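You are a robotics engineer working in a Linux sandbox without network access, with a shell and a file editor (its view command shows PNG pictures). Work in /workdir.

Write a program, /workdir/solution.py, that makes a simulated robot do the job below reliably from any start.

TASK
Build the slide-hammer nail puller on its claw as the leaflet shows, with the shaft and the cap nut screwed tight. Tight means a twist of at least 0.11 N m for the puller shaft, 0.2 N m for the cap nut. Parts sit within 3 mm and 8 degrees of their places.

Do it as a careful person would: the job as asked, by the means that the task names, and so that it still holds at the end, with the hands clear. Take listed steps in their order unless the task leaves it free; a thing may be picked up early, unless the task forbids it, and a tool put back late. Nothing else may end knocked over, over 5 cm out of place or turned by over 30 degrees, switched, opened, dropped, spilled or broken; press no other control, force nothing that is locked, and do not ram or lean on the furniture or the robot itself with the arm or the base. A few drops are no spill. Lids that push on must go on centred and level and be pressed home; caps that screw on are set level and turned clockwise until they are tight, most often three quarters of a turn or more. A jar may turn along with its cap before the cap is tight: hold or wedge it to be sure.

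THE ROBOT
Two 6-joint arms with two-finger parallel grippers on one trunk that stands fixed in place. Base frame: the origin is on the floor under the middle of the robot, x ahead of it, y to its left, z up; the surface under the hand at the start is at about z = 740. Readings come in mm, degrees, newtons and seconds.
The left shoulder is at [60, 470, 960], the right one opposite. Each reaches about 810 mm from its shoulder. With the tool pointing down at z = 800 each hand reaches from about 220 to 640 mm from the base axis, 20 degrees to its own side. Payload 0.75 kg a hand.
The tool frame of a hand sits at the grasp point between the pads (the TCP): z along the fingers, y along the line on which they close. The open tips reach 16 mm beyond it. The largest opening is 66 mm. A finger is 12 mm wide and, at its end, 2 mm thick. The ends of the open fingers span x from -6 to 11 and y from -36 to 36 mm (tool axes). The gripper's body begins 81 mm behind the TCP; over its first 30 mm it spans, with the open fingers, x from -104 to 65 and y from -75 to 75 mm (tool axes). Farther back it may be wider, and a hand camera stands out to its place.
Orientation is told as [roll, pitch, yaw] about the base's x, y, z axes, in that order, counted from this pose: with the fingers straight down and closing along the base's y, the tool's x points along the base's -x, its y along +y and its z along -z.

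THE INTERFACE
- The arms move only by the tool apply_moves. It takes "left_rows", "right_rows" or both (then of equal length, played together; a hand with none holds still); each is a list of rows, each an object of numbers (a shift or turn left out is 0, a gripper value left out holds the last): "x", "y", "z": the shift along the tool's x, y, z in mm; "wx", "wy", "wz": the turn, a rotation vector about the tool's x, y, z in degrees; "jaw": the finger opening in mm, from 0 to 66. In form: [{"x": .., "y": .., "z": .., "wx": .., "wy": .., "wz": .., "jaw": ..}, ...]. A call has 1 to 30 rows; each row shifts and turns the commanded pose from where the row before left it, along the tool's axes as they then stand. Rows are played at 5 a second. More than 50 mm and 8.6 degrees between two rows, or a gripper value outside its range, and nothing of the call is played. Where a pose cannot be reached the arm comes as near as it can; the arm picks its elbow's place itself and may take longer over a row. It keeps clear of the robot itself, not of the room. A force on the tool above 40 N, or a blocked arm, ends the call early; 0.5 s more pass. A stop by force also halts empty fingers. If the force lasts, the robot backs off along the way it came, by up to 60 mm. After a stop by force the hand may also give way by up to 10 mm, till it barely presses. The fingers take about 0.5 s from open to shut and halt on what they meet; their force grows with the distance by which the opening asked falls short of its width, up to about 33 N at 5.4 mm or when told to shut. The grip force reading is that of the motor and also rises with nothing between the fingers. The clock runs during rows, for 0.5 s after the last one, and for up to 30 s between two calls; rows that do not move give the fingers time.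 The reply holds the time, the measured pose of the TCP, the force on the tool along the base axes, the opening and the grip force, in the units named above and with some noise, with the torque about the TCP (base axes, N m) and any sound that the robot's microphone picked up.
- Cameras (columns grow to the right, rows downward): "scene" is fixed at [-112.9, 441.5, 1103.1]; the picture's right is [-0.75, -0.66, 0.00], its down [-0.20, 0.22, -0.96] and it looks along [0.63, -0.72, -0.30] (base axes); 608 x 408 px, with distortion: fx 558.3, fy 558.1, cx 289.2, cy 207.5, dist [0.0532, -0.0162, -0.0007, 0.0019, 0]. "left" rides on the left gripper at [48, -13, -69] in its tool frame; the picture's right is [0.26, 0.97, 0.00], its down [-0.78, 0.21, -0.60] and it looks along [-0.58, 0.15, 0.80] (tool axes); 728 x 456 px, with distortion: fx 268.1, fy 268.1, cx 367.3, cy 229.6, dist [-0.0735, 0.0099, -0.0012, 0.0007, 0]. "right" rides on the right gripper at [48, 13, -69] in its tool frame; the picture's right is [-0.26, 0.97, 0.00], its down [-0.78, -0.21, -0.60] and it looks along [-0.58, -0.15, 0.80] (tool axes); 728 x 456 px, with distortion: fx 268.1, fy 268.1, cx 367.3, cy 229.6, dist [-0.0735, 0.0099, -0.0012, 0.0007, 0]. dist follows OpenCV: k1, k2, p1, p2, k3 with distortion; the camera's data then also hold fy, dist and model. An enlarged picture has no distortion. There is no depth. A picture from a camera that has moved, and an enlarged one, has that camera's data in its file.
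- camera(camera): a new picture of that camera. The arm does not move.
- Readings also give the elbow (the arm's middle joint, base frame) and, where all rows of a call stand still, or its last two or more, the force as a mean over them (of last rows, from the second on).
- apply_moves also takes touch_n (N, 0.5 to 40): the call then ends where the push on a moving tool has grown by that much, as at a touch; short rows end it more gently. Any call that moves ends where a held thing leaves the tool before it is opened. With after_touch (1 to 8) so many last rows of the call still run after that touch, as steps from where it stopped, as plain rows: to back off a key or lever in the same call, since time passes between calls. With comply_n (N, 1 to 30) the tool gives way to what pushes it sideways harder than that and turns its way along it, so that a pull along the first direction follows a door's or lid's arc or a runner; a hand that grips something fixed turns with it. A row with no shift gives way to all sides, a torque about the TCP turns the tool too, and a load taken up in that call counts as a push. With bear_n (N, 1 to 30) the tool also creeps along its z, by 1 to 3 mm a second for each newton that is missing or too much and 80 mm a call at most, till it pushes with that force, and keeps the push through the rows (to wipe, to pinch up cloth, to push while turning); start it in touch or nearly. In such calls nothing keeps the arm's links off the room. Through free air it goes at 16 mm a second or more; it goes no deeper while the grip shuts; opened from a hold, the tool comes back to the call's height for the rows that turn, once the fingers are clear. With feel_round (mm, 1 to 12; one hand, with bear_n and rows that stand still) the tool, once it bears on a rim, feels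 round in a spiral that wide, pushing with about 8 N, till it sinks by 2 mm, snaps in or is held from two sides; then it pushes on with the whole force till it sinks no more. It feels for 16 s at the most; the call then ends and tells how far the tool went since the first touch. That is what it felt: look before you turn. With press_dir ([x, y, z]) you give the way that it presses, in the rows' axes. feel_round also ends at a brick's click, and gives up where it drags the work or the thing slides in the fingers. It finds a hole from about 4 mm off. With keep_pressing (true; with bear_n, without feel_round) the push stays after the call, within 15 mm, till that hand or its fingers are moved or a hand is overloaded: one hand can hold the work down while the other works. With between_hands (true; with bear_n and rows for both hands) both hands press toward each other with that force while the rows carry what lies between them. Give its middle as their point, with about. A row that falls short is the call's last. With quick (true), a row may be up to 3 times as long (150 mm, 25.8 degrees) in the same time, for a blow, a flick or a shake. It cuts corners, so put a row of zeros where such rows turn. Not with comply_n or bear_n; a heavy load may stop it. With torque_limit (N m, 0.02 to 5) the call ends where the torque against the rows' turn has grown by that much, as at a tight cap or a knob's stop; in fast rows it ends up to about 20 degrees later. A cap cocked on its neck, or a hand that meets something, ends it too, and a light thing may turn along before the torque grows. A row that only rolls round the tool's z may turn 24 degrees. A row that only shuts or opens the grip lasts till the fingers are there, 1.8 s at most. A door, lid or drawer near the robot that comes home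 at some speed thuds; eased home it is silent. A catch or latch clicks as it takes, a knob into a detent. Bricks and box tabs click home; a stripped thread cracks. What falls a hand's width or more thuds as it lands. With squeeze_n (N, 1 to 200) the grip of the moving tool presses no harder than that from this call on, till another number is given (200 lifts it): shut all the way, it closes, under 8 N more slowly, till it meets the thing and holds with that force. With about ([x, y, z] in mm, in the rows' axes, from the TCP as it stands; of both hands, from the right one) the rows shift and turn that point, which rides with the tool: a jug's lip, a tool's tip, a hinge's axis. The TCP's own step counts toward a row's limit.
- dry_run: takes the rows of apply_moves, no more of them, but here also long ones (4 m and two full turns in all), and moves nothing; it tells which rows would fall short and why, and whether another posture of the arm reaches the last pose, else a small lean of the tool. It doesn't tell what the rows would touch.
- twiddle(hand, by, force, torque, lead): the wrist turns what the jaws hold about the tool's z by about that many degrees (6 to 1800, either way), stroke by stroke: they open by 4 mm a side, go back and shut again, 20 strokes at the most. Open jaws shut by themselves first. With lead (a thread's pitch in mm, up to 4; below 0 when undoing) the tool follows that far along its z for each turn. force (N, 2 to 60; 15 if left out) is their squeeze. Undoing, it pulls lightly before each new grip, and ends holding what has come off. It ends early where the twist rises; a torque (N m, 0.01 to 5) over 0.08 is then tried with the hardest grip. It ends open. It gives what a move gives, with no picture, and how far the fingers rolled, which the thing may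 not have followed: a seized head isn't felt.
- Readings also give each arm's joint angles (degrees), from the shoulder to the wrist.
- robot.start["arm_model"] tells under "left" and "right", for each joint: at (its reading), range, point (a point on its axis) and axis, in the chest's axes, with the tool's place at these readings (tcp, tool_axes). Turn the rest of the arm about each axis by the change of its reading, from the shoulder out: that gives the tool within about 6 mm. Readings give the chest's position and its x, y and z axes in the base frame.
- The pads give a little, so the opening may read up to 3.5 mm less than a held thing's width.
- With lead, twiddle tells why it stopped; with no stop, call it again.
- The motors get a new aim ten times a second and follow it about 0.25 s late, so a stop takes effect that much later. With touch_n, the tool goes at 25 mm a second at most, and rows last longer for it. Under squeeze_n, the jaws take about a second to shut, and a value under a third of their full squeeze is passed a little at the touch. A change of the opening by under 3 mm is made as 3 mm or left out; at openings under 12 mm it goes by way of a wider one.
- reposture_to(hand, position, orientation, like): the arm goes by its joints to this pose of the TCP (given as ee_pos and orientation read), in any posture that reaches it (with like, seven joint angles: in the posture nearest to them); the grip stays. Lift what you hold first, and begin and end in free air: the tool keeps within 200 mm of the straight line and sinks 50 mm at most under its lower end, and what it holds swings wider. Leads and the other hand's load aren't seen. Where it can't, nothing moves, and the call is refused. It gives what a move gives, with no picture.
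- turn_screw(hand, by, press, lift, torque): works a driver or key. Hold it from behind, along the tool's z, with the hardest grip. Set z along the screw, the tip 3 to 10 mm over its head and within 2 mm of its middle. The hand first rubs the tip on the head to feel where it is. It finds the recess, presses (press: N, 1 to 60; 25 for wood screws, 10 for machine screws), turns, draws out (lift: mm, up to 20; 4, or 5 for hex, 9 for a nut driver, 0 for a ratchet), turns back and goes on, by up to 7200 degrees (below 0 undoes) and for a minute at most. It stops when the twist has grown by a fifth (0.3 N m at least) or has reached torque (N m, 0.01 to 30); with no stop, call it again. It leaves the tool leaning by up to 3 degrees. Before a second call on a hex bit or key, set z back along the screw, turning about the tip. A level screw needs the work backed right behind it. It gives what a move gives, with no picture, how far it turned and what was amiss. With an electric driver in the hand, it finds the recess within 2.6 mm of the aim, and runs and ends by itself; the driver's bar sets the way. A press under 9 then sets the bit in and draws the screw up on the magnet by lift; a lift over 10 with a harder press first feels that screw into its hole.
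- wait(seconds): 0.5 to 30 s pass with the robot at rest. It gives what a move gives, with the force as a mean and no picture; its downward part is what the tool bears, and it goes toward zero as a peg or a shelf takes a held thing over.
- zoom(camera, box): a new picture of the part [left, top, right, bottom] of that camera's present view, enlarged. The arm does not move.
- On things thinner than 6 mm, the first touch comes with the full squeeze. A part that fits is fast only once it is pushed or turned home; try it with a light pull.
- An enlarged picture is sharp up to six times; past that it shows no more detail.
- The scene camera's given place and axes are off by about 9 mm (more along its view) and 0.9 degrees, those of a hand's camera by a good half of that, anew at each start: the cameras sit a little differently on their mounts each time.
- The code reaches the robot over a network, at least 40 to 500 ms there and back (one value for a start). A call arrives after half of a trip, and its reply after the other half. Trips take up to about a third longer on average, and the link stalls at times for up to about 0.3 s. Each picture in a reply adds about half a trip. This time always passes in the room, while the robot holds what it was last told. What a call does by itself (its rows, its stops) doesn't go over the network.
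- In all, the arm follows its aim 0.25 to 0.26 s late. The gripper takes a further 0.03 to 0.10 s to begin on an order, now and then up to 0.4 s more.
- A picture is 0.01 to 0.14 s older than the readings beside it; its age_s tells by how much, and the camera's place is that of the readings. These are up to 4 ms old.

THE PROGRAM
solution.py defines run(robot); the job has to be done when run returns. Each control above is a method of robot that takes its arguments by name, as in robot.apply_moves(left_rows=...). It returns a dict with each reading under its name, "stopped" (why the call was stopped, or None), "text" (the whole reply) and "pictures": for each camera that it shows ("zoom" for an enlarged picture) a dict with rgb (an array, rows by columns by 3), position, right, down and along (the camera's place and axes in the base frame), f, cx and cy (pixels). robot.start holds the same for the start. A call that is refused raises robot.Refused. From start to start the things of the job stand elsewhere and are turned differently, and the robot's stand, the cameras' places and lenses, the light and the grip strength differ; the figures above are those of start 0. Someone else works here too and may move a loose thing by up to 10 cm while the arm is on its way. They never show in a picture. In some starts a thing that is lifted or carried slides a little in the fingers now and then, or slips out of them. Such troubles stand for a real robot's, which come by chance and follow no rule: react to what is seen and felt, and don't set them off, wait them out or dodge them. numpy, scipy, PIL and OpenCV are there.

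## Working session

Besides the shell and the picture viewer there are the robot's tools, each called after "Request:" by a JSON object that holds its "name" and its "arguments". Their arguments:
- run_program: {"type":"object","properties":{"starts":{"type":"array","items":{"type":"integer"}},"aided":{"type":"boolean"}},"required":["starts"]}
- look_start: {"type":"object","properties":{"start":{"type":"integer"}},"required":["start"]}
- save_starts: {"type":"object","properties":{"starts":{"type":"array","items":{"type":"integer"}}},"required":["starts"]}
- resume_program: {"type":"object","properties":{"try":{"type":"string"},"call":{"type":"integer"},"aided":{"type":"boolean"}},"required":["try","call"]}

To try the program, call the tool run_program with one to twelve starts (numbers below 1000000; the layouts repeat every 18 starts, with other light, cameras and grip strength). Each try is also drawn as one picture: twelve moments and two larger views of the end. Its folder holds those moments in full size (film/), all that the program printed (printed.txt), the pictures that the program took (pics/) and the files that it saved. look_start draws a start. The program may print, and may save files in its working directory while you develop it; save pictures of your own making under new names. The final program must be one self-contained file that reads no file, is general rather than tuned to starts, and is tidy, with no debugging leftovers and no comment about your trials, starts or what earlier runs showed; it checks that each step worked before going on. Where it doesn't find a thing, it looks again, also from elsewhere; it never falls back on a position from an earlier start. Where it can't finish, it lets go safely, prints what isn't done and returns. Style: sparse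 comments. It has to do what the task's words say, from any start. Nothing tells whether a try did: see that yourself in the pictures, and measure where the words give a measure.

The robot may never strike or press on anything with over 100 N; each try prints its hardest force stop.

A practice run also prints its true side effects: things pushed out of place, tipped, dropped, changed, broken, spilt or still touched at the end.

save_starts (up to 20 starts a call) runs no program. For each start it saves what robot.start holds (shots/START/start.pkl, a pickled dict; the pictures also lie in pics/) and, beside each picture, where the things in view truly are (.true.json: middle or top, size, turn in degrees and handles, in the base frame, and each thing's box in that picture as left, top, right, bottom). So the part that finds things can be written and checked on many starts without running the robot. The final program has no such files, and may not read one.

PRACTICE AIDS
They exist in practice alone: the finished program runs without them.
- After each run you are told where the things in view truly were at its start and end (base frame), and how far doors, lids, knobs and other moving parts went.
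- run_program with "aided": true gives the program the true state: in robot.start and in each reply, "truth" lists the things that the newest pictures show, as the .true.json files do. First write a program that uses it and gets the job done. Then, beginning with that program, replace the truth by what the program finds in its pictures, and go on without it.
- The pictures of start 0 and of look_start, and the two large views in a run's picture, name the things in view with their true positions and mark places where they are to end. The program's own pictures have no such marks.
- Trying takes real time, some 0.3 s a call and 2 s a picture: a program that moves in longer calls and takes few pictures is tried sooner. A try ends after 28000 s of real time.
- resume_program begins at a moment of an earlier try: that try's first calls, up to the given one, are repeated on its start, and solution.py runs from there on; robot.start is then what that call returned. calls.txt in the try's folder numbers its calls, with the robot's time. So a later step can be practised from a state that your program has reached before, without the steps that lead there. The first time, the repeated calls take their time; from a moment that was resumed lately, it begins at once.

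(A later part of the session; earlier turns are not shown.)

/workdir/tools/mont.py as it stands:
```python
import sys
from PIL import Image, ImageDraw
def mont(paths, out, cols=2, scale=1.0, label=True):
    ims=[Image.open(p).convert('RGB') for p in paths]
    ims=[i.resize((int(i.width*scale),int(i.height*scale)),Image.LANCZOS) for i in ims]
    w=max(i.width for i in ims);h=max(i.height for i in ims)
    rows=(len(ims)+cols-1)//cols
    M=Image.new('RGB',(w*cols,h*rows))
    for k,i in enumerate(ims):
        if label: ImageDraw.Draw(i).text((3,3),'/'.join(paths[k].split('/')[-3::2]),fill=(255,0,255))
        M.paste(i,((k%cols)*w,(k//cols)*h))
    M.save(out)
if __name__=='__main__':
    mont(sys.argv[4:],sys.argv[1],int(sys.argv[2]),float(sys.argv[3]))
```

```bash
cd /workdir; d=$(ls -d runs/* | tail -1); cat $d/printed.txt; ls $d/pics | wc -l
```

```text
dict_keys(['position', 'right', 'down', 'along', 'f', 'cx', 'cy', 'fy', 'dist', 'model', 'age_s', 'rgb'])
 0.0 [302.4, -357.3, 1005.3] [-0.3, 0.9, 0.0] [-0.9, 1.0, 0.2] [-0.02, 0.02, 0.01] [24.9, -15.6, 0.0, 117.2, 0.1, 79.4, 24.8] 66.1 None ['scene', 'right', 'left']
time: 1.2
left_ee_pos: [351.2, 9.0, 954.9]
left_orientation: [1.1, 1.0, -0.3]
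left_wrist_force: [-0.7, 0.8, -0.6]
left_wrist_torque: [0.04, -0.03, 0.03]
left_opening: 66.1
left_grasp_force: 0.0
left_joint angles: [57.6, 44.0, 0.0, 42.1, 0.3, 95.4, 57.3]
left_elbow: [194.7, 257.8, 1134.0]
right_ee_pos: [359.5, -356.8, 1002.8]
right_orientation: [-0.3, 1.0, 0.1]
right_wrist_force: [-3.4, -0.1, -0.9]
right_wrist_torque: [0.05, -0.03, -0.07]
right_opening: 66.1
right_grasp_force: 0.0
right_joint angles: [20.7, -5.5, 0.0, 107.4, 0.0, 79.1, 20.6]
right_elbow: [87.7, -458.9, 1263.9]
right joints allow a turn about the tool's z of: [150.0, -190.0]
chest position: [-0.1, 0.1, 960.1]
chest axes: [[1.0, 0.0, 0.0], [0.0, 1.0, 0.0], [0.0, 0.0, 1.0]]
dict_keys(['stopped', 'text', 'time', 'left_ee_pos', 'left_orientation', 'left_wrist_force', 'left_wrist_torque', 'left_opening', 'left_grasp_force', 'left_joint angles', 'left_elbow', 'right_ee_pos', 'right_orientation', 'right_wrist_force', 'right_wrist_torque', 'right_opening', 'right_grasp_force', 'right_joint angles', 'right_elbow', "right joints allow a turn about the tool's z of", 'chest position', 'chest axes', 'pictures'])
x-60 1.2 [359.5, -356.8, 1002.8] [-0.3, 1.0, 0.1] [-3.4, -0.1, -0.9] [0.05, -0.03, -0.07] [20.7, -5.5, 0.0, 107.4, 0.0, 79.1, 20.6] 66.1 None []
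1.1758489608764648
zero 2.1 [360.0, -356.6, 1002.7] [-0.3, 1.0, 0.1] [-3.1, -0.7, -1.1] [0.06, -0.02, -0.02] [20.7, -5.4, 0.0, 107.3, 0.0, 79.1, 20.6] 66.1 None []
zero 3.0 [360.2, -356.3, 1002.7] [-0.3, 0.9, 0.1] [-3.2, 0.6, -1.5] [0.05, -0.03, -0.05] [20.7, -5.4, 0.0, 107.3, 0.0, 79.1, 20.6] 66.1 None []
zero 3.9 [360.3, -356.4, 1002.8] [-0.3, 0.9, 0.1] [-2.9, 0.0, -1.7] [0.07, -0.05, -0.06] [20.7, -5.4, 0.0, 107.3, 0.0, 79.2, 20.6] 66.1 None []
y+.5 4.7 [360.5, -356.3, 1002.3] [-0.4, 1.0, 0.1] [-2.9, 0.0, -2.2] [0.01, 0.0, -0.01] [20.7, -5.3, 0.0, 107.3, 0.0, 79.2, 20.6] 66.1 None []
y+.5 5.6 [360.6, -356.3, 1002.4] [-0.4, 1.0, 0.1] [-1.6, -0.3, -0.7] [0.08, -0.03, -0.02] [20.7, -5.3, 0.0, 107.2, 0.0, 79.2, 20.6] 66.1 None []
y+.5 6.5 [360.6, -356.3, 1002.5] [-0.4, 1.0, 0.1] [-2.5, -0.7, -2.0] [0.05, -0.03, 0.07] [20.7, -5.3, 0.0, 107.2, 0.0, 79.2, 20.6] 66.1 None []
y+.5 7.3 [360.7, -356.3, 1002.6] [-0.4, 1.0, 0.1] [-2.2, -2.0, -1.0] [0.0, -0.04, 0.04] [20.7, -5.3, 0.0, 107.2, 0.0, 79.2, 20.6] 66.1 None []
y+.5 8.2 [361.1, -356.2, 1002.9] [-0.4, 1.0, 0.1] [-1.7, -1.3, -1.1] [0.06, 0.02, 0.06] [20.7, -5.3, 0.0, 107.2, 0.0, 79.2, 20.6] 66.1 None []
y+.5 9.1 [361.2, -356.2, 1003.0] [-0.4, 1.0, 0.1] [-2.8, -1.2, -1.8] [0.05, -0.02, 0.0] [20.7, -5.3, 0.0, 107.1, 0.0, 79.2, 20.6] 66.1 None []
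y+.5 9.9 [361.4, -356.1, 1002.4] [-0.4, 1.1, 0.0] [-2.7, -1.6, -2.2] [0.04, 0.02, 0.03] [20.7, -5.1, 0.0, 107.1, 0.0, 79.2, 20.6] 66.1 None []
y+.5 10.8 [361.4, -355.9, 1002.5] [-0.4, 1.0, 0.0] [-3.6, -2.6, -2.2] [0.06, -0.04, 0.05] [20.7, -5.1, 0.0, 107.0, 0.0, 79.2, 20.6] 66.1 None []
y-.5 11.6 [361.4, -355.8, 1002.6] [-0.4, 1.0, 0.0] [-3.0, -1.5, -2.0] [0.0, -0.08, 0.03] [20.7, -5.1, 0.0, 107.0, 0.0, 79.3, 20.6] 66.1 None []
y-.5 12.5 [361.5, -355.8, 1002.7] [-0.4, 1.0, -0.1] [-1.2, -2.1, -1.3] [0.04, -0.07, 0.05] [20.7, -5.1, 0.0, 107.0, 0.0, 79.3, 20.7] 66.1 None []
y-.5 13.4 [361.5, -355.7, 1002.8] [-0.4, 1.0, -0.1] [-0.9, -1.2, -0.4] [0.04, -0.08, 0.05] [20.7, -5.1, 0.0, 106.9, 0.0, 79.3, 20.7] 66.1 None []
y-.5 14.2 [361.6, -355.7, 1002.9] [-0.4, 1.0, -0.1] [-0.4, -1.7, -1.0] [0.05, -0.02, 0.03] [20.7, -5.1, 0.0, 106.9, 0.0, 79.3, 20.7] 66.1 None []
y-.5 15.1 [361.6, -355.7, 1002.9] [-0.4, 1.0, -0.1] [0.0, 0.1, 0.0] [0.04, -0.03, -0.01] [20.7, -5.1, 0.0, 106.9, 0.0, 79.3, 20.7] 66.1 None []
y-.5 15.9 [361.6, -355.7, 1003.0] [-0.4, 1.0, -0.1] [0.1, 0.3, -0.9] [0.05, -0.04, -0.04] [20.7, -5.1, 0.0, 106.9, 0.0, 79.3, 20.7] 66.1 None []
y-.5 16.8 [361.6, -355.7, 1003.0] [-0.4, 1.0, -0.1] [-0.6, 0.5, -1.0] [-0.01, 0.0, -0.03] [20.7, -5.1, 0.0, 106.9, 0.0, 79.3, 20.7] 66.1 None []
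y-.5 17.6 [361.6, -355.9, 1003.1] [-0.4, 1.0, 0.0] [-2.6, -0.2, -0.7] [0.06, -0.05, -0.03] [20.7, -5.1, 0.0, 106.9, 0.0, 79.3, 20.7] 66.1 None []
y-.5 18.5 [361.6, -355.9, 1003.2] [-0.4, 1.0, 0.0] [-0.4, 0.9, -1.3] [0.02, -0.04, -0.03] [20.7, -5.1, 0.0, 106.9, 0.0, 79.3, 20.6] 66.1 None []
y-.5 19.4 [361.7, -356.0, 1003.2] [-0.4, 1.0, 0.1] [0.7, -0.1, 0.0] [-0.02, 0.06, -0.05] [20.7, -5.1, 0.0, 106.9, 0.0, 79.3, 20.6] 66.1 None []
z-1 20.3 [361.7, -356.0, 1003.2] [-0.4, 1.0, 0.1] [-0.8, 0.2, 0.0] [0.05, -0.01, -0.06] [20.7, -5.1, 0.0, 106.9, 0.0, 79.3, 20.6] 66.1 None []
z-1 21.1 [361.1, -356.3, 1003.3] [-0.4, 1.1, 0.1] [-0.9, -0.1, -0.6] [0.04, -0.02, -0.03] [20.7, -5.1, 0.0, 106.9, 0.0, 79.5, 20.5] 66.1 None []
z-1 22.0 [360.6, -356.5, 1003.7] [-0.5, 1.3, 0.1] [-2.0, 0.5, -1.8] [0.05, -0.04, -0.05] [20.7, -5.1, 0.0, 106.8, 0.0, 79.7, 20.5] 66.1 None []
z-1 22.8 [360.0, -356.8, 1003.8] [-0.6, 1.5, 0.1] [-1.6, 0.4, -2.8] [-0.01, -0.05, -0.07] [20.7, -5.1, 0.0, 106.8, 0.0, 80.0, 20.5] 66.1 None []
z-1 23.7 [360.0, -356.8, 1004.7] [-0.6, 1.6, 0.2] [-1.5, -1.1, -2.7] [-0.02, -0.07, -0.05] [20.7, -5.1, 0.0, 106.6, 0.0, 80.3, 20.5] 66.1 None []
z-1 24.5 [359.9, -356.9, 1005.0] [-0.6, 1.6, 0.2] [-1.7, 0.1, -2.1] [-0.04, -0.08, 0.0] [20.7, -5.1, 0.0, 106.6, 0.0, 80.3, 20.4] 66.1 None []
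z-1 25.4 [359.9, -357.2, 1005.9] [-0.6, 1.7, 0.2] [-0.8, 0.4, -2.2] [-0.01, -0.07, -0.05] [20.7, -5.1, 0.0, 106.4, 0.0, 80.6, 20.4] 66.1 None []
z-1 26.2 [360.9, -356.8, 1008.1] [-0.6, 1.5, 0.2] [-2.2, -0.1, -2.5] [0.02, -0.08, -0.05] [20.6, -5.1, 0.0, 106.0, 0.0, 80.8, 20.3] 66.1 None []
z-1 27.1 [360.5, -357.0, 1008.3] [-0.6, 1.6, 0.2] [-1.2, -0.7, -1.6] [-0.01, -0.06, -0.05] [20.6, -5.1, 0.0, 105.9, 0.0, 81.0, 20.3] 66.1 None []
z-1 28.0 [360.7, -357.0, 1009.6] [-0.6, 1.6, 0.2] [-0.9, 0.3, -1.9] [0.02, -0.07, -0.05] [20.6, -5.1, 0.0, 105.7, 0.0, 81.2, 20.3] 66.1 None []
z+1 28.9 [360.9, -357.0, 1009.8] [-0.6, 1.6, 0.2] [-0.9, 0.1, -1.0] [-0.03, 0.0, -0.01] [20.6, -5.2, 0.0, 105.7, 0.0, 81.2, 20.3] 66.1 None []
z+1 29.7 [361.3, -356.7, 1009.9] [-0.5, 1.4, 0.2] [-0.9, 0.5, -1.0] [-0.04, 0.06, -0.03] [20.6, -5.2, 0.0, 105.6, 0.0, 81.1, 20.3] 66.1 None []
z+1 30.6 [361.9, -356.6, 1009.9] [-0.5, 1.3, 0.2] [0.1, 1.0, -0.4] [-0.05, 0.04, -0.02] [20.6, -5.2, 0.0, 105.6, 0.0, 80.9, 20.3] 66.1 None []
z+1 31.5 [362.6, -356.4, 1009.9] [-0.4, 1.1, 0.2] [0.7, 1.3, 1.5] [-0.01, 0.02, 0.0] [20.6, -5.2, 0.0, 105.6, 0.0, 80.8, 20.3] 66.1 None []
z+1 32.4 [363.1, -356.2, 1009.8] [-0.3, 0.9, 0.2] [1.3, 1.1, 1.7] [-0.08, 0.02, -0.05] [20.6, -5.2, 0.0, 105.6, 0.0, 80.6, 20.3] 66.1 None []
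z+1 33.2 [363.3, -356.3, 1009.3] [-0.3, 0.9, 0.2] [1.6, 0.6, 1.0] [-0.08, 0.03, -0.04] [20.5, -5.2, 0.0, 105.8, 0.0, 80.4, 20.3] 66.1 None []
z+1 34.1 [363.0, -356.3, 1008.5] [-0.3, 0.8, 0.2] [2.3, 0.3, 1.2] [-0.04, 0.02, -0.03] [20.5, -5.2, 0.0, 105.9, 0.0, 80.2, 20.3] 66.1 None []
z+1 35.0 [363.8, -356.1, 1008.2] [-0.2, 0.6, 0.2] [1.3, 0.6, 1.1] [-0.03, 0.05, 0.01] [20.5, -5.2, 0.0, 106.0, 0.0, 79.9, 20.3] 66.1 None []
z+1 35.8 [363.6, -356.5, 1006.9] [-0.2, 0.7, 0.2] [2.3, 0.5, 2.3] [-0.03, 0.04, -0.02] [20.5, -5.2, 0.0, 106.2, 0.0, 79.7, 20.3] 66.1 None []
z+1 36.7 [363.8, -356.4, 1006.6] [-0.2, 0.6, 0.2] [2.1, 1.4, 0.8] [-0.03, 0.01, 0.0] [20.5, -5.2, 0.0, 106.3, 0.0, 79.6, 20.3] 66.1 None []
wait 39.3 [363.7, -356.3, 1006.3] [-0.2, 0.6, 0.2] [1.9, 1.0, 2.0] [-0.01, 0.08, -0.05] [20.5, -5.2, 0.0, 106.3, 0.0, 79.6, 20.3] 66.1 None []
time: 39.3
left_ee_pos: [351.7, 9.3, 954.7]
left_orientation: [1.1, 1.1, -0.3]
left_wrist_force: [0.2, 0.7, 0.5]
left_mean force: [-0.2, 0.23, -0.18]
left_wrist_torque: [-0.03, -0.03, 0.01]
left_opening: 66.1
left_grasp_force: 0.0
left_joint angles: [57.5, 44.1, 0.0, 42.0, 0.3, 95.4, 57.2]
left_elbow: [194.7, 257.8, 1134.0]
right_ee_pos: [363.7, -356.3, 1006.3]
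right_orientation: [-0.2, 0.6, 0.2]
right_wrist_force: [1.9, 1.0, 2.0]
right_mean force: [1.04, 1.06, 1.42]
right_wrist_torque: [-0.01, 0.08, -0.05]
right_opening: 66.1
right_grasp_force: 0.0
right_joint angles: [20.5, -5.2, 0.0, 106.3, 0.0, 79.6, 20.3]
right_elbow: [89.9, -458.9, 1263.9]
chest position: [-0.1, 0.1, 960.1]
chest axes: [[1.0, 0.0, 0.0], [0.0, 1.0, 0.0], [0.0, 0.0, 1.0]]
{'stopped': None, 'text': 'right hand would fall short: row 1 (row 1: the arm is stretched; short by 263.0 mm and 0.0 degrees; no clear posture reaches the last pose from here)', 'right hand would fall short': 'row 1 (row 1: the arm is stretched; short by 263.0 mm and 0.0 degrees; no clear posture reaches the last pose from here)', 'pictures': {}}
{'stopped': None, 'text': 'every row is in reach', 'every row is in reach': '', 'pictures': {}}
taken
dict_keys(['stopped', 'text', 'taken', 'pictures'])
10
```

```bash
cd /workdir; mkdir -p src; cat > src/kin0.py <<'E'
import numpy as np, time, pickle
from scipy.spatial.transform import Rotation as Rot
np.set_printoptions(precision=2, suppress=True, linewidth=200)
R0=np.diag([-1.,1,-1])
D=np.pi/180
SH={'left':np.array([60.,470,960]),'right':np.array([60.,-470,960])}
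SG={'left':np.array([-1,1,1,-1,1,-1.]),'right':np.ones(6)}
L1,L2,L3=np.hypot(300,60),300.,199.7
A0=np.arctan2(60,300)
def Rz(a): c,s=np.cos(a),np.sin(a); return np.array([[c,-s,0],[s,c,0],[0,0,1]])
def Ry(a): c,s=np.cos(a),np.sin(a); return np.array([[c,0,s],[0,1,0],[-s,0,c]])
def Rx(a): c,s=np.cos(a),np.sin(a); return np.array([[1,0,0],[0,c,-s],[0,s,c]])
def rv(R): return Rot.from_matrix(R).as_rotvec()
def ex(v): return Rot.from_rotvec(v).as_matrix()
def fk(h,q):
    A=Rz(q[0]); p=SH[h]+A@Ry(q[1]+A0)[:,2]*L1
    B=A@Ry(q[1]+q[2]); p=p+B[:,2]*L2
    R=B@Rz(q[3])@Ry(q[4])@Rz(q[5])
    return p+R[:,2]*L3,R
def ik(h,p,R):
    w=p-R[:,2]*L3-SH[h]; d=np.linalg.norm(w)
    if d>L1+L2-1: return None
    q0=np.arctan2(w[1],w[0]); ch=np.arctan2(np.hypot(w[0],w[1]),w[2])
    a=np.arccos((L1*L1+d*d-L2*L2)/(2*L1*d)); b=np.arccos((L2*L2+d*d-L1*L1)/(2*L2*d))
    q1=ch-a-A0; q2=ch+b-q1
    M=(Rz(q0)@Ry(q1+q2)).T@R
    q3=np.arctan2(M[1,2],M[0,2])
    if np.hypot(M[1,2],M[0,2])<1e-6: q3=0
    if abs(q3)>np.pi/2: q3-=np.sign(q3)*np.pi
    N=Rz(-q3)@M; q4=np.arctan2(N[0,2],N[2,2]); N=Ry(-q4)@N
    return np.array([q0,q1,q2,q3,q4,np.arctan2(N[1,0],N[0,0])])
def pose(r,h):
    return np.array(r[h+'_ee_pos']), Rot.from_euler('xyz',r[h+'_orientation'],degrees=True).as_matrix()@R0
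def joints(r,h): return np.delete(r[h+'_joint angles'],2)*SG[h]*D
def tool(az,tilt,roll=0): return Rz(az*D)@Ry((180-tilt)*D)@Rz(roll*D)
def radial(h,p): return np.arctan2(p[1]-SH[h][1],p[0]-SH[h][0])/D
LOG=[]
def log(*a):
    with open('log.txt','a') as f: print(*a,file=f)
class Arm:
    def __init__(s,robot,h):
        s.robot,s.h=robot,h; s.r=robot.start; s.p,s.R=pose(s.r,h)
    def rows(s,poses,jaw=None):
        out=[]
        for p,R in poses:
            d=s.R.T@(p-s.p); w=rv(s.R.T@R)/D
            out.append(dict(zip(('x','y','z','wx','wy','wz'),map(float,[*d,*w]))))
            if jaw is not None: out[-1]['jaw']=jaw
            s.p,s.R=p,R
        return out
    def play(s,poses,jaw=None,**k):
        for i in range(0,len(poses),30):
            s.r=s.robot.apply_moves(**{s.h+'_rows':s.rows(poses[i:i+30],jaw)},**k)
            if s.r['stopped']: log('STOP',s.r['stopped']); break
        return s.r
    def line(s,p,R,mm=30,deg=7):
        p=np.array(p,float); w=rv(s.R.T@R)
        n=max(1,int(np.ceil(max(np.linalg.norm(p-s.p)/mm,np.linalg.norm(w)/D/deg))))
        return [(s.p+(p-s.p)*t,s.R@ex(w*t)) for t in np.arange(1,n+1)/n]
    def jline(s,p,R,mm=40,deg=8):
        qa,qb=ik(s.h,s.p,s.R),ik(s.h,np.array(p,float),R)
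        for n in range(1,200):
            P=[fk(s.h,qa+(qb-qa)*t) for t in np.arange(n+1)/n]
            if all(np.linalg.norm(a[0]-b[0])<mm and np.linalg.norm(rv(a[1].T@b[1]))<deg*D for a,b in zip(P,P[1:])): return P[1:]
    def go(s,p,R,jaw=None,hold=1,**k):
        P=s.line(p,R); return s.play(P+[P[-1]]*hold,jaw,**k)
    def show(s,t=''):
        r,h=s.r,s.h; p,R=pose(r,h)
        log(t,r['time'],'p',p,'err',p-s.p,rv(R@s.R.T)/D,'q',joints(r,h)/D,'F',r[h+'_wrist_force'],r[h+'_wrist_torque'],r[h+'_opening'],r[h+'_grasp_force'],r['stopped'] or '')
def slim(r): return {k:v for k,v in r.items() if k not in('pictures',)}
E
cat > src/e_cal.py <<'E'
def run(robot):
    rng=np.random.default_rng(1)
    arms={h:Arm(robot,h) for h in SH}
    park={'left':[250,450,1050],'right':[250,-450,1080]}
    data=[]
    for h in SH:
        a=arms[h]; a.go(a.p+[0,0,max(0,1030-a.p[2])],a.R); a.go(park[h],tool(radial(h,park[h]),0)); a.show('park')
    for h in SH:
        a=arms[h]; S=[]
        while len(S)<30:
            p=np.array([rng.uniform(300,540),rng.uniform(-260,120),rng.uniform(860,1030)])
            tilt=rng.uniform(0,55); R=tool(radial(h,p)*rng.uniform(0.3,1.1)+rng.uniform(-15,15),tilt,rng.uniform(-50,50))
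            q=ik(h,p,R)
            if q is None or q[2]<30*D or abs(q[4])<12*D or q[4]<0: continue
            c=p+R@[48,0,-69]; al=R@[-.58,0,.8]
            if al[2]>-0.25 or al[0]<0: continue
            if p[1]<-200 and p[2]<950: continue
            S.append((p,R,q))
        cur=ik(h,a.p,a.R)
        while S:
            i=int(np.argmin([np.abs(s[2]-cur).sum() for s in S])); p,R,cur=S.pop(i)
            P=a.jline(p,R); a.play(P+[P[-1]]*3); a.show(h)
            r=robot.camera(camera=h)
            data.append(dict(h=h,r=slim(a.r),cmd=(a.p,a.R),pic=r['pictures'][h]))
        a.go(a.p+[0,0,max(0,1000-a.p[2])],a.R); a.play(a.jline(park[h],tool(radial(h,park[h]),0)))
    pickle.dump(data,open('cal.pkl','wb'))
E
cat src/kin0.py src/e_cal.py > solution.py
python3 - <<'E'
import sys,pickle; sys.path.insert(0,'src')
from kin0 import *
for s in range(4):
  st=pickle.load(open(f'shots/{s}/start.pkl','rb'))
  for h in SH:
    q=np.delete(st['arm_model'][h]['at'],2)*SG[h]*D
    p,R=fk(h,q); p2,R2=pose(st,h)
    print(p-p2, p-np.array(st['arm_model'][h]['tcp'])-[0,0,960], rv(R@R2.T)/D, (ik(h,p2,R2)-q)/D)
import cv2,scipy; print(cv2.__version__,scipy.__version__,np.__version__)
E
```

```text
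[ 0.2  -0.36 -0.4 ] [ 0.1  -0.26 -0.2 ] [-0.02  0.01 -0.02] [-0.   -0.13  0.17  0.02 -0.03 -0.02]
[ 0.25  0.14 -0.06] [0.35 0.14 0.14] [-0.01  0.03  0.07] [-0.   -0.08  0.06 -0.   -0.02  0.06]
[ 0.03 -0.44 -0.18] [ 0.13 -0.34 -0.18] [-0.04  0.04 -0.06] [ 0.01 -0.09  0.12  0.05 -0.02 -0.06]
[0.39 0.28 0.21] [0.29 0.28 0.01] [0.02 0.07 0.02] [ 0.04 -0.13  0.21 -0.06 -0.13  0.06]
[ 0.15 -0.37 -0.22] [ 0.15 -0.37 -0.22] [ 0.03  0.04 -0.01] [ 0.01 -0.13  0.18  0.01 -0.09 -0.01]
[ 0.21  0.35 -0.02] [0.31 0.25 0.08] [-0.    0.04  0.09] [-0.02 -0.09  0.1  -0.02 -0.05  0.07]
Traceback (most recent call last):
  File "<stdin>", line 8, in <module>
TypeError: unsupported operand type(s) for -: 'NoneType' and 'float'
```

Request:
{"name": "run_program", "arguments": {"starts": [4]}}

```text
start 4: the program ran to its end; ended at 194 s after 128 calls; force stops 0; side effects: none; picture: runs/004_start4/film.png
truly, at the start (base frame, mm): anvil ring middle [489.0, 46.0, 744.0], turned 76.0 degrees; rubber buffer middle [563.0, -147.0, 745.0], turned 163.0 degrees; sliding weight middle [559.0, -205.0, 769.0], turned 71.0 degrees; stop collar middle [548.0, 100.0, 746.0], turned 29.0 degrees; brass ferrule middle [379.0, -116.0, 744.0], turned 30.0 degrees; leather grip middle [458.0, 139.0, 749.0], turned -86.0 degrees; white spacer middle [335.0, -58.0, 744.0], turned -102.0 degrees; leather grip middle [455.0, -195.0, 749.0], turned 35.0 degrees; brass ferrule middle [397.0, 30.0, 744.0], turned 172.0 degrees; puller shaft middle [286.0, -111.0, 760.0], turned 180.0 degrees; cap nut middle [423.0, -280.0, 750.0], turned -166.0 degrees; tote end middle [410.0, -427.0, 827.0], turned -90.0 degrees; puller claw middle [450.0, -81.0, 765.0], turned -90.0 degrees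; tote end middle [410.0, -469.0, 827.0], turned -90.0 degrees; wax middle [315.0, 225.0, 749.0], turned -78.0 degrees; cross divider middle [410.0, -511.0, 770.0], turned -90.0 degrees
truly, at the end (base frame, mm): anvil ring middle [489.0, 46.0, 744.0], turned 76.0 degrees; rubber buffer middle [563.0, -147.0, 745.0], turned 163.0 degrees; sliding weight middle [559.0, -205.0, 769.0], turned 71.0 degrees; stop collar middle [548.0, 100.0, 746.0], turned 29.0 degrees; brass ferrule middle [379.0, -116.0, 744.0], turned 30.0 degrees; leather grip middle [458.0, 139.0, 749.0], turned -86.0 degrees; white spacer middle [335.0, -58.0, 744.0], turned -102.0 degrees; leather grip middle [455.0, -195.0, 749.0], turned 35.0 degrees; brass ferrule middle [397.0, 30.0, 744.0], turned 172.0 degrees; puller shaft middle [286.0, -111.0, 760.0], turned 180.0 degrees; cap nut middle [423.0, -280.0, 750.0], turned -166.0 degrees; tote end middle [410.0, -469.0, 827.0], turned -90.0 degrees; tote end middle [410.0, -427.0, 827.0], turned -90.0 degrees; blue card box front wall middle [326.0, 430.0, 741.0], turned to -0.0 degrees (shut 90.0, open 0.0); blue card box right front ear middle [324.0, 319.0, 741.0], turned to -0.0 degrees (shut 90.0, open 0.0); cross divider middle [410.0, -511.0, 770.0], turned -90.0 degrees
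truly, parts that move: blue card box inner wall turns from 90 (shut) to 0 (open) degrees: 0 at the start, 0 to 0 on the way, 0 at the end; blue card box wall top turns from 90 (shut) to 0 (open) degrees: -0 at the start, -0 to -0 on the way, -0 at the end; blue card box front wall turns from 90 (shut) to 0 (open) degrees: -0 at the start, -0 to -0 on the way, -0 at the end; blue card box right front ear turns from 90 (shut) to 0 (open) degrees: -0 at the start, -0 to -0 on the way, -0 at the end; blue card box right side turns from 90 (shut) to 0 (open) degrees: 0 at the start, 0 to 0 on the way, 0 at the end; blue card box left front ear turns from 90 (shut) to 0 (open) degrees: -0 at the start, -0 to -0 on the way, -0 at the end
```

```bash
cd /workdir; d=$(ls -d runs/* | tail -1); ls -la $d; head -20 $d/log.txt
```

```text
total 60056
drwxr-xr-x 4 agent agent     4096 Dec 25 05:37 .
drwxr-xr-x 5 agent agent     4096 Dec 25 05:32 ..
-rw-r--r-- 1 agent agent 59910982 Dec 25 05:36 cal.pkl
-rw-r--r-- 1 agent agent     2595 Jan  1  1970 calls.txt
drwxr-xr-x 2 agent agent     4096 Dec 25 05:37 film
-rw-r--r-- 1 agent agent  1544058 Jan  1  1970 film.png
-rw-r--r-- 1 agent agent    10320 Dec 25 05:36 log.txt
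drwxr-xr-x 2 agent agent     4096 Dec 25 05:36 pics
-rw-r--r-- 1 agent agent        0 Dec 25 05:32 printed.txt
-rw-r--r-- 1 agent agent     4690 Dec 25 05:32 solution.py
park 5.0 p [ 251.1  450.3 1047.9] err [ 1.1  0.3 -2.1] [-1.02 -0.09 -0.09] q [ -4.8 -32.  121.7  -1.   90.2   1.3] F [2.0, -1.8, 1.4] [0.04, -0.05, 0.07] 66.1 0.1 
park 9.3 p [ 251.2 -449.8 1080. ] err [1.2 0.2 0. ] [ 0.34 -0.37 -0.21] q [  5.7 -31.8 115.4   0.3  96.   -0.1] F [3.4, 1.1, 2.3] [-0.01, -0.05, -0.03] 66.1 0.0 
left 13.2 p [337.  110.4 947.6] err [-1.56  1.83 -0.13] [-0.    0.21 -0.31] q [-53.2  17.1  89.    2.1  68.1  -8.7] F [-3.2, 3.4, -0.1] [0.06, 0.07, -0.06] 66.1 0.0 
left 15.8 p [346.5 112.9 984.7] err [-1.79 -2.62 -4.21] [ 0.29  0.58 -0.65] q [-52.1   8.2  96.2   2.3  56.5 -19.3] F [3.6, -5.1, 0.8] [0.02, 0.04, -0.03] 66.1 0.0 
left 18.2 p [388.9 116.4 929.4] err [-3.26  1.17  0.38] [ 0.17  0.13 -0.53] q [-47.2  17.5  93.5   0.4  52.9 -23.9] F [-2.8, 4.5, 0.4] [0.06, 0.0, -0.08] 66.1 0.1 
left 20.6 p [364.8  88.8 949.3] err [-1.88  1.98  1.72] [-0.27  0.25 -0.08] q [-54.7  18.3  88.3   9.7  59.4 -47.9] F [-1.3, 3.2, -0.7] [0.07, 0.05, -0.04] 66.1 0.1 
left 23.0 p [324.  105.2 985.1] err [ 1.68 -0.81 -2.97] [ 0.16  0.31 -0.28] q [-58.4   8.9  95.1  11.2  61.1 -52.9] F [3.4, -4.6, 0.0] [-0.05, 0.02, -0.05] 66.1 0.1 
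left 25.8 p [ 370.1  100.2 1020. ] err [ 1.34  0.28 -3.5 ] [ 0.18  0.43 -0.06] q [-58.5   6.9  96.   27.2  51.7 -79.1] F [2.6, -4.0, 1.0] [0.06, 0.07, 0.0] 66.1 0.0 
left 28.4 p [442.2  68.3 984.8] err [-3.03  1.02  0.3 ] [-0.15  0.38  0.05] q [-53.1  22.6  79.3  23.7  53.3 -72.1] F [-4.1, 5.1, -1.4] [-0.04, -0.07, 0.02] 66.1 0.1 
left 31.2 p [331.3  17.6 897.8] err [ 1.43 -1.16  5.87] [-0.96 -0.33  0.61] q [-64.8  28.1  84.1  19.4  53.3 -67.8] F [0.1, -1.9, 2.0] [0.05, -0.01, 0.07] 66.1 0.0 
left 33.6 p [402.4   2.6 887.3] err [-0.67  2.22  0.72] [0.04 0.07 0.4 ] q [-57.1  37.1  70.3  12.   54.4 -61.7] F [-4.0, 5.2, -0.1] [-0.05, -0.07, 0.06] 66.1 0.1 
left 36.0 p [334.6  16.1 896. ] err [  0.04   3.5  -10.97] [ 1.18  0.56 -0.07] q [-60.3  35.4  69.1   4.1  70.5 -62.5] F [-0.3, 0.0, -1.7] [-0.02, -0.08, -0.07] 66.1 0.2 
left 39.0 p [409.5 -34.  986.4] err [  0.08   3.12 -16.35] [1.33 1.46 0.56] q [-60.5  30.7  67.7  21.8  48.9 -49.3] F [0.1, 1.0, -3.0] [-0.08, 0.07, 0.05] 66.1 0.1 
left 42.0 p [ 519.    56.8 1009.8] err [-1.58  2.61 -0.74] [-0.11  0.56 -0.05] q [-48.3  34.3  56.1  22.6  61.  -70.3] F [-5.9, 5.6, -2.0] [-0.02, -0.02, -0.08] 66.1 0.1 
left 45.0 p [462.  -92.2 930.4] err [-1.55  0.62 -0.39] [0.12 0.48 0.09] q [-59.6  55.7  33.   21.5  58.8 -60.2] F [-5.2, 9.2, -0.5] [-0.06, -0.04, 0.03] 66.1 0.0 
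left 47.9 p [430.1 -50.2 931.9] err [ -1.98  -2.02 -12.93] [ 0.9   0.46 -0.08] q [-58.2  52.   34.4  12.2  74.7 -36.2] F [5.4, -8.8, -0.1] [-0.01, -0.02, 0.05] 66.1 0.1 
left 50.4 p [522.   -7.6 890.5] err [ 0.24 -0.07  3.19] [-0.44  0.05 -0.02] q [-48.6  58.6  30.    9.5  68.7 -36.2] F [-1.4, 1.2, 1.9] [0.14, -0.03, -0.05] 66.1 0.0 
left 53.7 p [318.3 -74.7 885.5] err [ -0.2   -0.31 -10.68] [ 0.7   0.04 -0.39] q [-65.9  56.5  32.    3.7  85.8 -49. ] F [4.2, -11.4, -0.4] [-0.01, -0.05, -0.06] 66.1 0.0 
left 56.9 p [369.5 -88.6 870. ] err [ -3.27  -0.93 -12.79] [ 0.93  0.8  -0.  ] q [-64.2  53.8  42.4  11.2  65.8  -6.8] F [3.1, -7.2, -1.4] [-0.08, 0.03, 0.05] 66.1 0.0 
left 59.7 p [ 334.7  -78.4 1001.2] err [ -1.43  -1.64 -10.9 ] [ 0.7   0.29 -0.06] q [-63.4  40.2  43.2   0.2  74.2  17. ] F [2.6, -7.5, 0.0] [-0.02, -0.03, 0.05] 66.1 0.1 
```

```bash
cd /workdir; d=runs/004_start4; python3 tools/mont.py /tmp/a.png 3 0.85 $d/pics/0{01,05,10,15,20,28,33,40,45,50,55,60}_*.png; ls $d/pics | head -5; ls -la --time-style=full-iso $d/pics/*.png | awk '{print $7}' | head -12 | tr '\n' ' '
```

```text
000_left.json
000_left.png
000_right.json
000_right.png
000_scene.json
00:00:00.000000000 00:00:00.000000000 00:00:00.000000000 00:00:00.000000000 00:00:00.000000000 00:00:00.000000000 00:00:00.000000000 00:00:00.000000000 00:00:00.000000000 00:00:00.000000000 00:00:00.000000000 00:00:00.000000000 Traceback (most recent call last):
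  File "/workdir/tools/mont.py", line 14, in <module>
    mont(sys.argv[4:],sys.argv[1],int(sys.argv[2]),float(sys.argv[3]))
    ~~~~^^^^^^^^^^^^^^^^^^^^^^^^^^^^^^^^^^^^^^^^^^^^^^^^^^^^^^^^^^^^^^
  File "/workdir/tools/mont.py", line 4, in mont
    ims=[Image.open(p).convert('RGB') for p in paths]
         ~~~~~~~~~~^^^
    fp = builtins.open(filename, "rb")
FileNotFoundError: [Errno 2] No such file or directory: 'runs/004_start4/pics/001_*.png'
```

View /tmp/a.png

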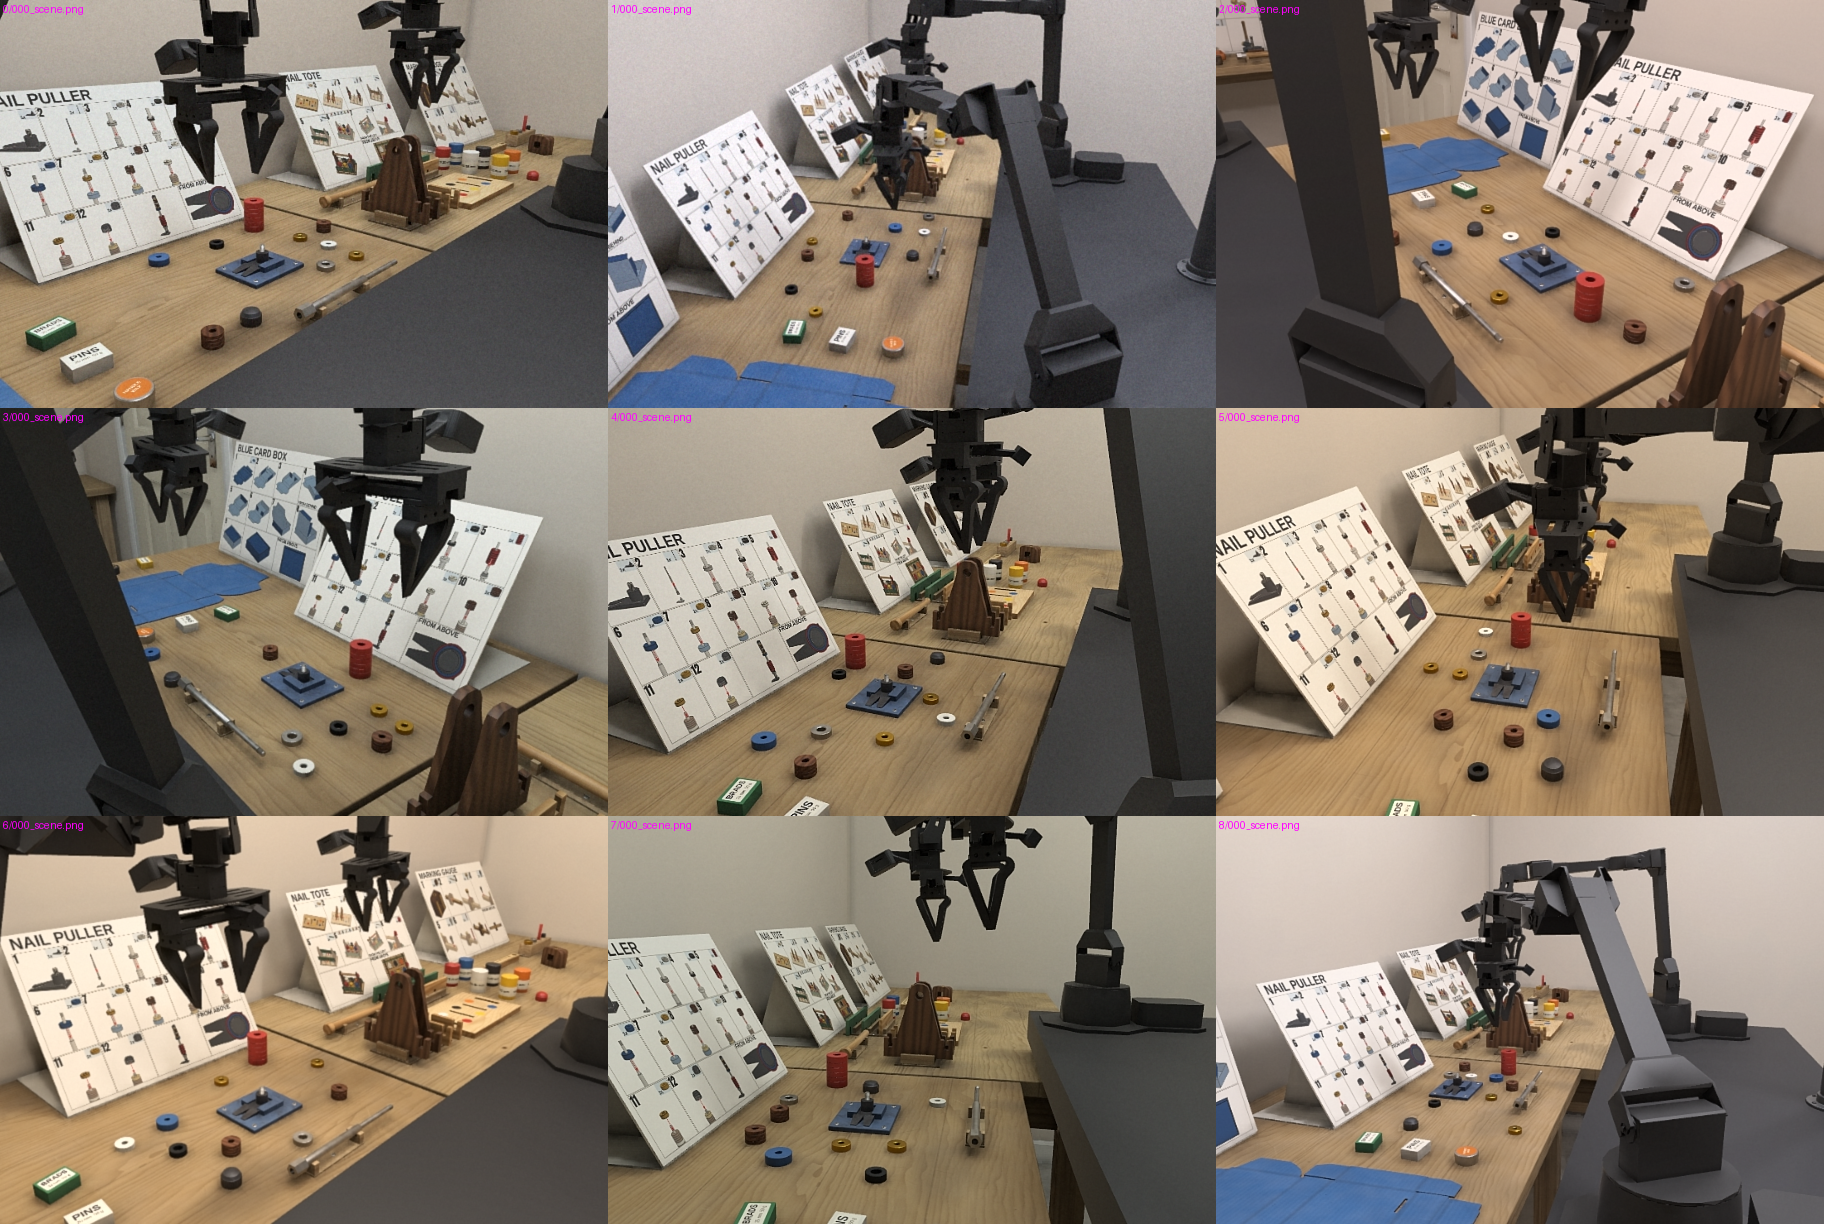

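View /workdir/runs/004_start4/film.png

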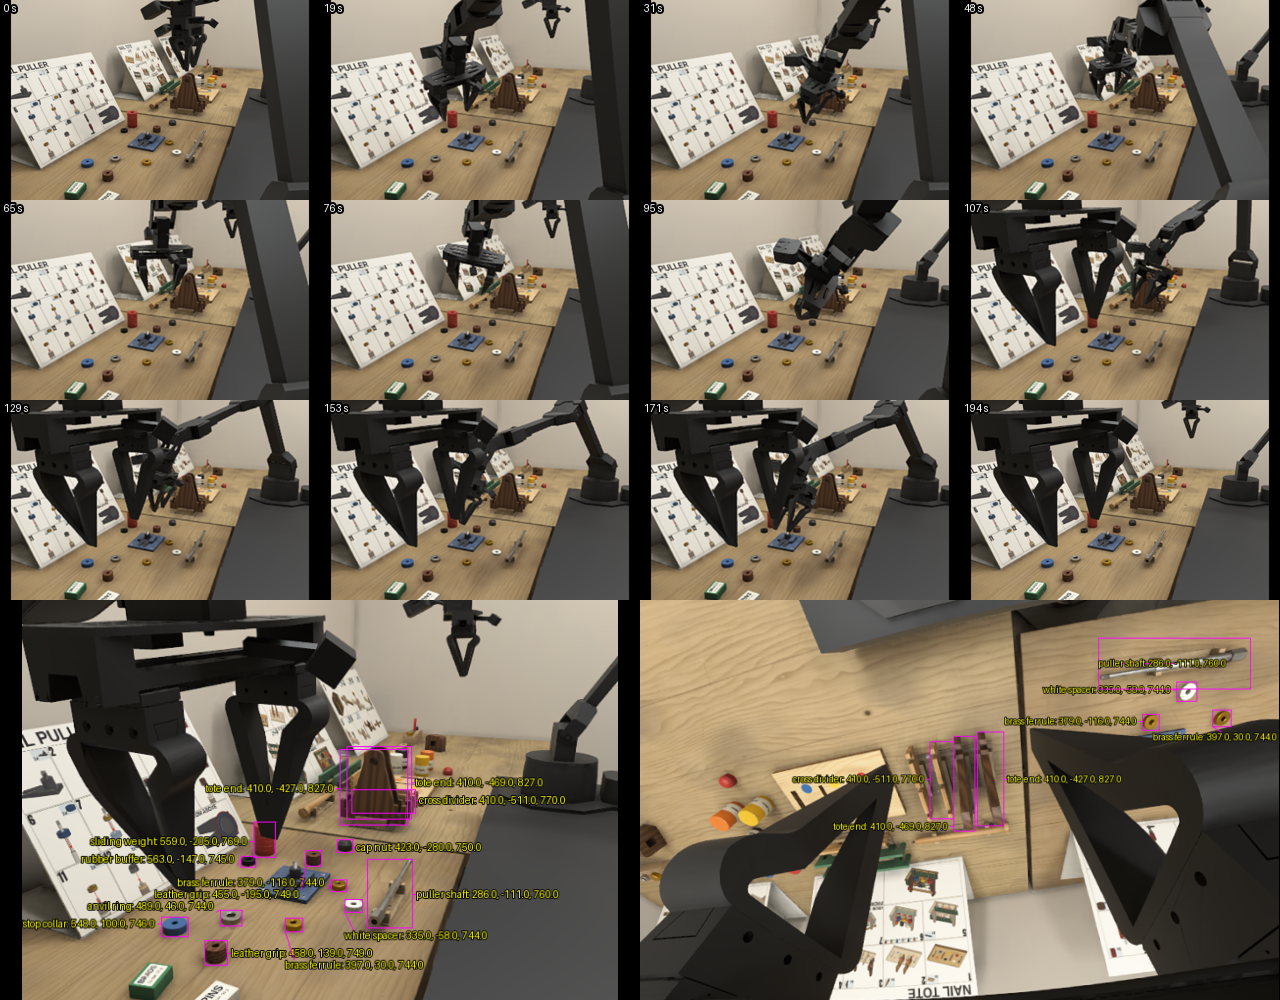

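```bash
cd /workdir; cat > tools/ba.py <<'E'
import sys,pickle,cv2; sys.path.insert(0,'src')
from kin0 import *
from scipy.optimize import least_squares
from scipy.sparse import lil_matrix
data=pickle.load(open(sys.argv[1],'rb'))
sift=cv2.SIFT_create(3000,contrastThreshold=0.012)
F=[]
for d in data:
    p=d['pic']; g=cv2.cvtColor(p['rgb'],cv2.COLOR_RGB2GRAY)
    m=cv2.erode((cv2.GaussianBlur(g,(0,0),4)>62).astype(np.uint8),np.ones((9,9)))
    k,de=sift.detectAndCompute(g,m)
    K=np.array([[p['f'],0,p['cx']],[0,p['fy'],p['cy']],[0,0,1]])
    uv=cv2.undistortPointsIter(np.array([x.pt for x in k])[:,None],K,np.array(p['dist']),None,None,(3,30,1e-9))[:,0] if hasattr(cv2,'undistortPointsIter') else cv2.undistortPoints(np.array([x.pt for x in k])[:,None],K,np.array(p['dist']))[:,0]
    de=np.sqrt(de/de.sum(1,keepdims=True)).astype(np.float32)
    d['C']=np.array(p['position']); d['Rc']=Rot.from_matrix(np.array([p['right'],p['down'],p['along']]).T).as_matrix()
    F.append((uv,de))
print([len(f[0]) for f in F])
par={}
def find(a):
    while par.setdefault(a,a)!=a: a=par[a]
    return a
for i in range(len(data)):
  for j in range(i):
    S=F[i][1]@F[j][1].T; o=np.argsort(-S,1)[:,:2]; n=np.arange(len(S))
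    d1,d2=np.sqrt(np.maximum(2-2*S[n,o[:,0]],0)),np.sqrt(2-2*S[n,o[:,1]])
    ok=(d1<0.78*d2)&(S.argmax(0)[o[:,0]]==n); a=n[ok]; b=o[ok,0]
    if len(a)<20: continue
    E,m=cv2.findEssentialMat(F[i][0][a],F[j][0][b],np.eye(3),cv2.RANSAC,0.999,0.8/268)
    if E is None or m.sum()<18 or E.shape!=(3,3): continue
    R1,R2,t=cv2.decomposeEssentialMat(E); Rn=data[j]['Rc'].T@data[i]['Rc']
    if min(np.linalg.norm(rv(R@Rn.T)) for R in(R1,R2))>10*D: continue
    for x,y in zip(a[m[:,0]>0],b[m[:,0]>0]): par[find((i,x))]=find((j,y))
T={}
for a in list(par): T.setdefault(find(a),[]).append(a)
tr=[t for t in T.values() if len(t)>=3 and len({a[0] for a in t})==len(t)]
print(len(tr),'tracks')
obs=[];X=[]
for t in tr:
    A=np.zeros((3,3));b=np.zeros(3);rs=[]
    for i,k in t:
        r=data[i]['Rc']@np.r_[F[i][0][k],1]; r/=np.linalg.norm(r); M=np.eye(3)-np.outer(r,r); A+=M;b+=M@data[i]['C'];rs.append(r)
    if np.linalg.eigvalsh(A)[0]<0.03: continue
    x=np.linalg.solve(A,b)
    if min((x-data[i]['C'])@data[i]['Rc'][:,2] for i,k in t)<60: continue
    for i,k in t: obs.append((i,len(X),*F[i][0][k]))
    X.append(x)
obs=np.array(obs);X=np.array(X); ci=obs[:,0].astype(int);pi=obs[:,1].astype(int);uv=obs[:,2:]
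C0=np.array([d['C'] for d in data]);Rc0=np.array([d['Rc'] for d in data]); C=C0.copy();Rc=Rc0.copy(); nc=len(C)
def skew(v): 
    S=np.zeros((len(v),3,3)); S[:,0,1]=-v[:,2];S[:,0,2]=v[:,1];S[:,1,0]=v[:,2];S[:,1,2]=-v[:,0];S[:,2,0]=-v[:,1];S[:,2,1]=v[:,0]; return S
import scipy.sparse as sp, scipy.sparse.linalg as spl
for it in range(30):
    Y=np.einsum('nji,nj->ni',Rc[ci],X[pi]-C[ci]); e=(Y[:,:2]/Y[:,2:]-uv)*268
    n=np.linalg.norm(e,axis=1); sc=max(0.5,20*0.7**it); w=1/np.sqrt(1+(n/sc)**2)
    J=np.zeros((len(Y),2,3));J[:,0,0]=J[:,1,1]=1/Y[:,2];J[:,:,2]=-Y[:,:2]/Y[:,2:]**2;J*=268*w[:,None,None]
    JX=J@Rc[ci].transpose(0,2,1); Jw=JX@skew(X[pi]-C[ci])
    V=np.concatenate([-JX,Jw,JX],2); cols=np.concatenate([6*ci[:,None]+np.arange(6),6*nc+3*pi[:,None]+np.arange(3)],1)
    A=sp.csr_matrix((V.ravel(),(np.repeat(np.arange(2*len(Y)),9),np.repeat(cols,2,0).ravel())))
    pw=np.r_[np.tile([.01,.01,.01,.1,.1,.1],nc),np.full(3*len(X),1e-3)]
    pr=np.r_[np.c_[C-C0,Rot.from_matrix(Rc@Rc0.transpose(0,2,1)).as_rotvec()].ravel(),np.zeros(3*len(X))]
    dx=-spl.spsolve((A.T@A+sp.diags(pw**2)).tocsc(),A.T@(e*w[:,None]).ravel()+pw**2*pr)
    dc=dx[:6*nc].reshape(-1,6);C+=dc[:,:3];Rc=Rot.from_rotvec(dc[:,3:]).as_matrix()@Rc;X+=dx[6*nc:].reshape(-1,3)
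print('median px',np.median(n),np.bincount(ci,n<1).astype(int))
for d,c,R,m in zip(data,C,Rc,np.bincount(ci,n<1)): d['Ct']=c;d['Rt']=R;d['n']=m
pickle.dump((data,X,obs,n),open(sys.argv[2],'wb'))
E
time python3 tools/ba.py runs/004_start4/cal.pkl /tmp/ba4.pkl; python3 -c "
import cv2,scipy,numpy; print(cv2.__version__,scipy.__version__,numpy.__version__)
import importlib
for m in 'matplotlib sklearn torch numba skimage mujoco'.split():
    print(m, importlib.util.find_spec(m) is not None)"
d=runs/004_start4; python3 tools/mont.py /tmp/a.png 3 0.7 $(ls $d/pics/*.png | awk 'NR%7==4')
```

```text
[1714, 2128, 1967, 1907, 2003, 1801, 1814, 1784, 1836, 1449, 1919, 1799, 2141, 1794, 1774, 1462, 1729, 1669, 1929, 2081, 1851, 2039, 1799, 1832, 1663, 2032, 1719, 1570, 1634, 2007, 1764, 1918, 1939, 2006, 1934, 2217, 1734, 1845, 2301, 1826, 1910, 1993, 2027, 1790, 1828, 1607, 1786, 1878, 1790, 1860, 1946, 2150, 2135, 1971, 1959, 2319, 1714, 1986, 2131, 2001]
3580 tracks
median px 0.30539655736062354 [268 385 388 407 401 352 374 366 313 207 314 357 338 291 244 181 257 306 270 363 254 306 238 294 319 240 291 185 227 392 221 296 179 271 135 328 213 211 359 211 310 212 201 206 178 163 257 348 276
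 211 313 296 297 291 240 231 114 163 317 267]
4.12.0 1.16.1 2.3.5
matplotlib False
sklearn False
torch False
numba False
skimage False
mujoco True
real	3m59.799s
user	6m7.096s
sys	0m4.479s
```

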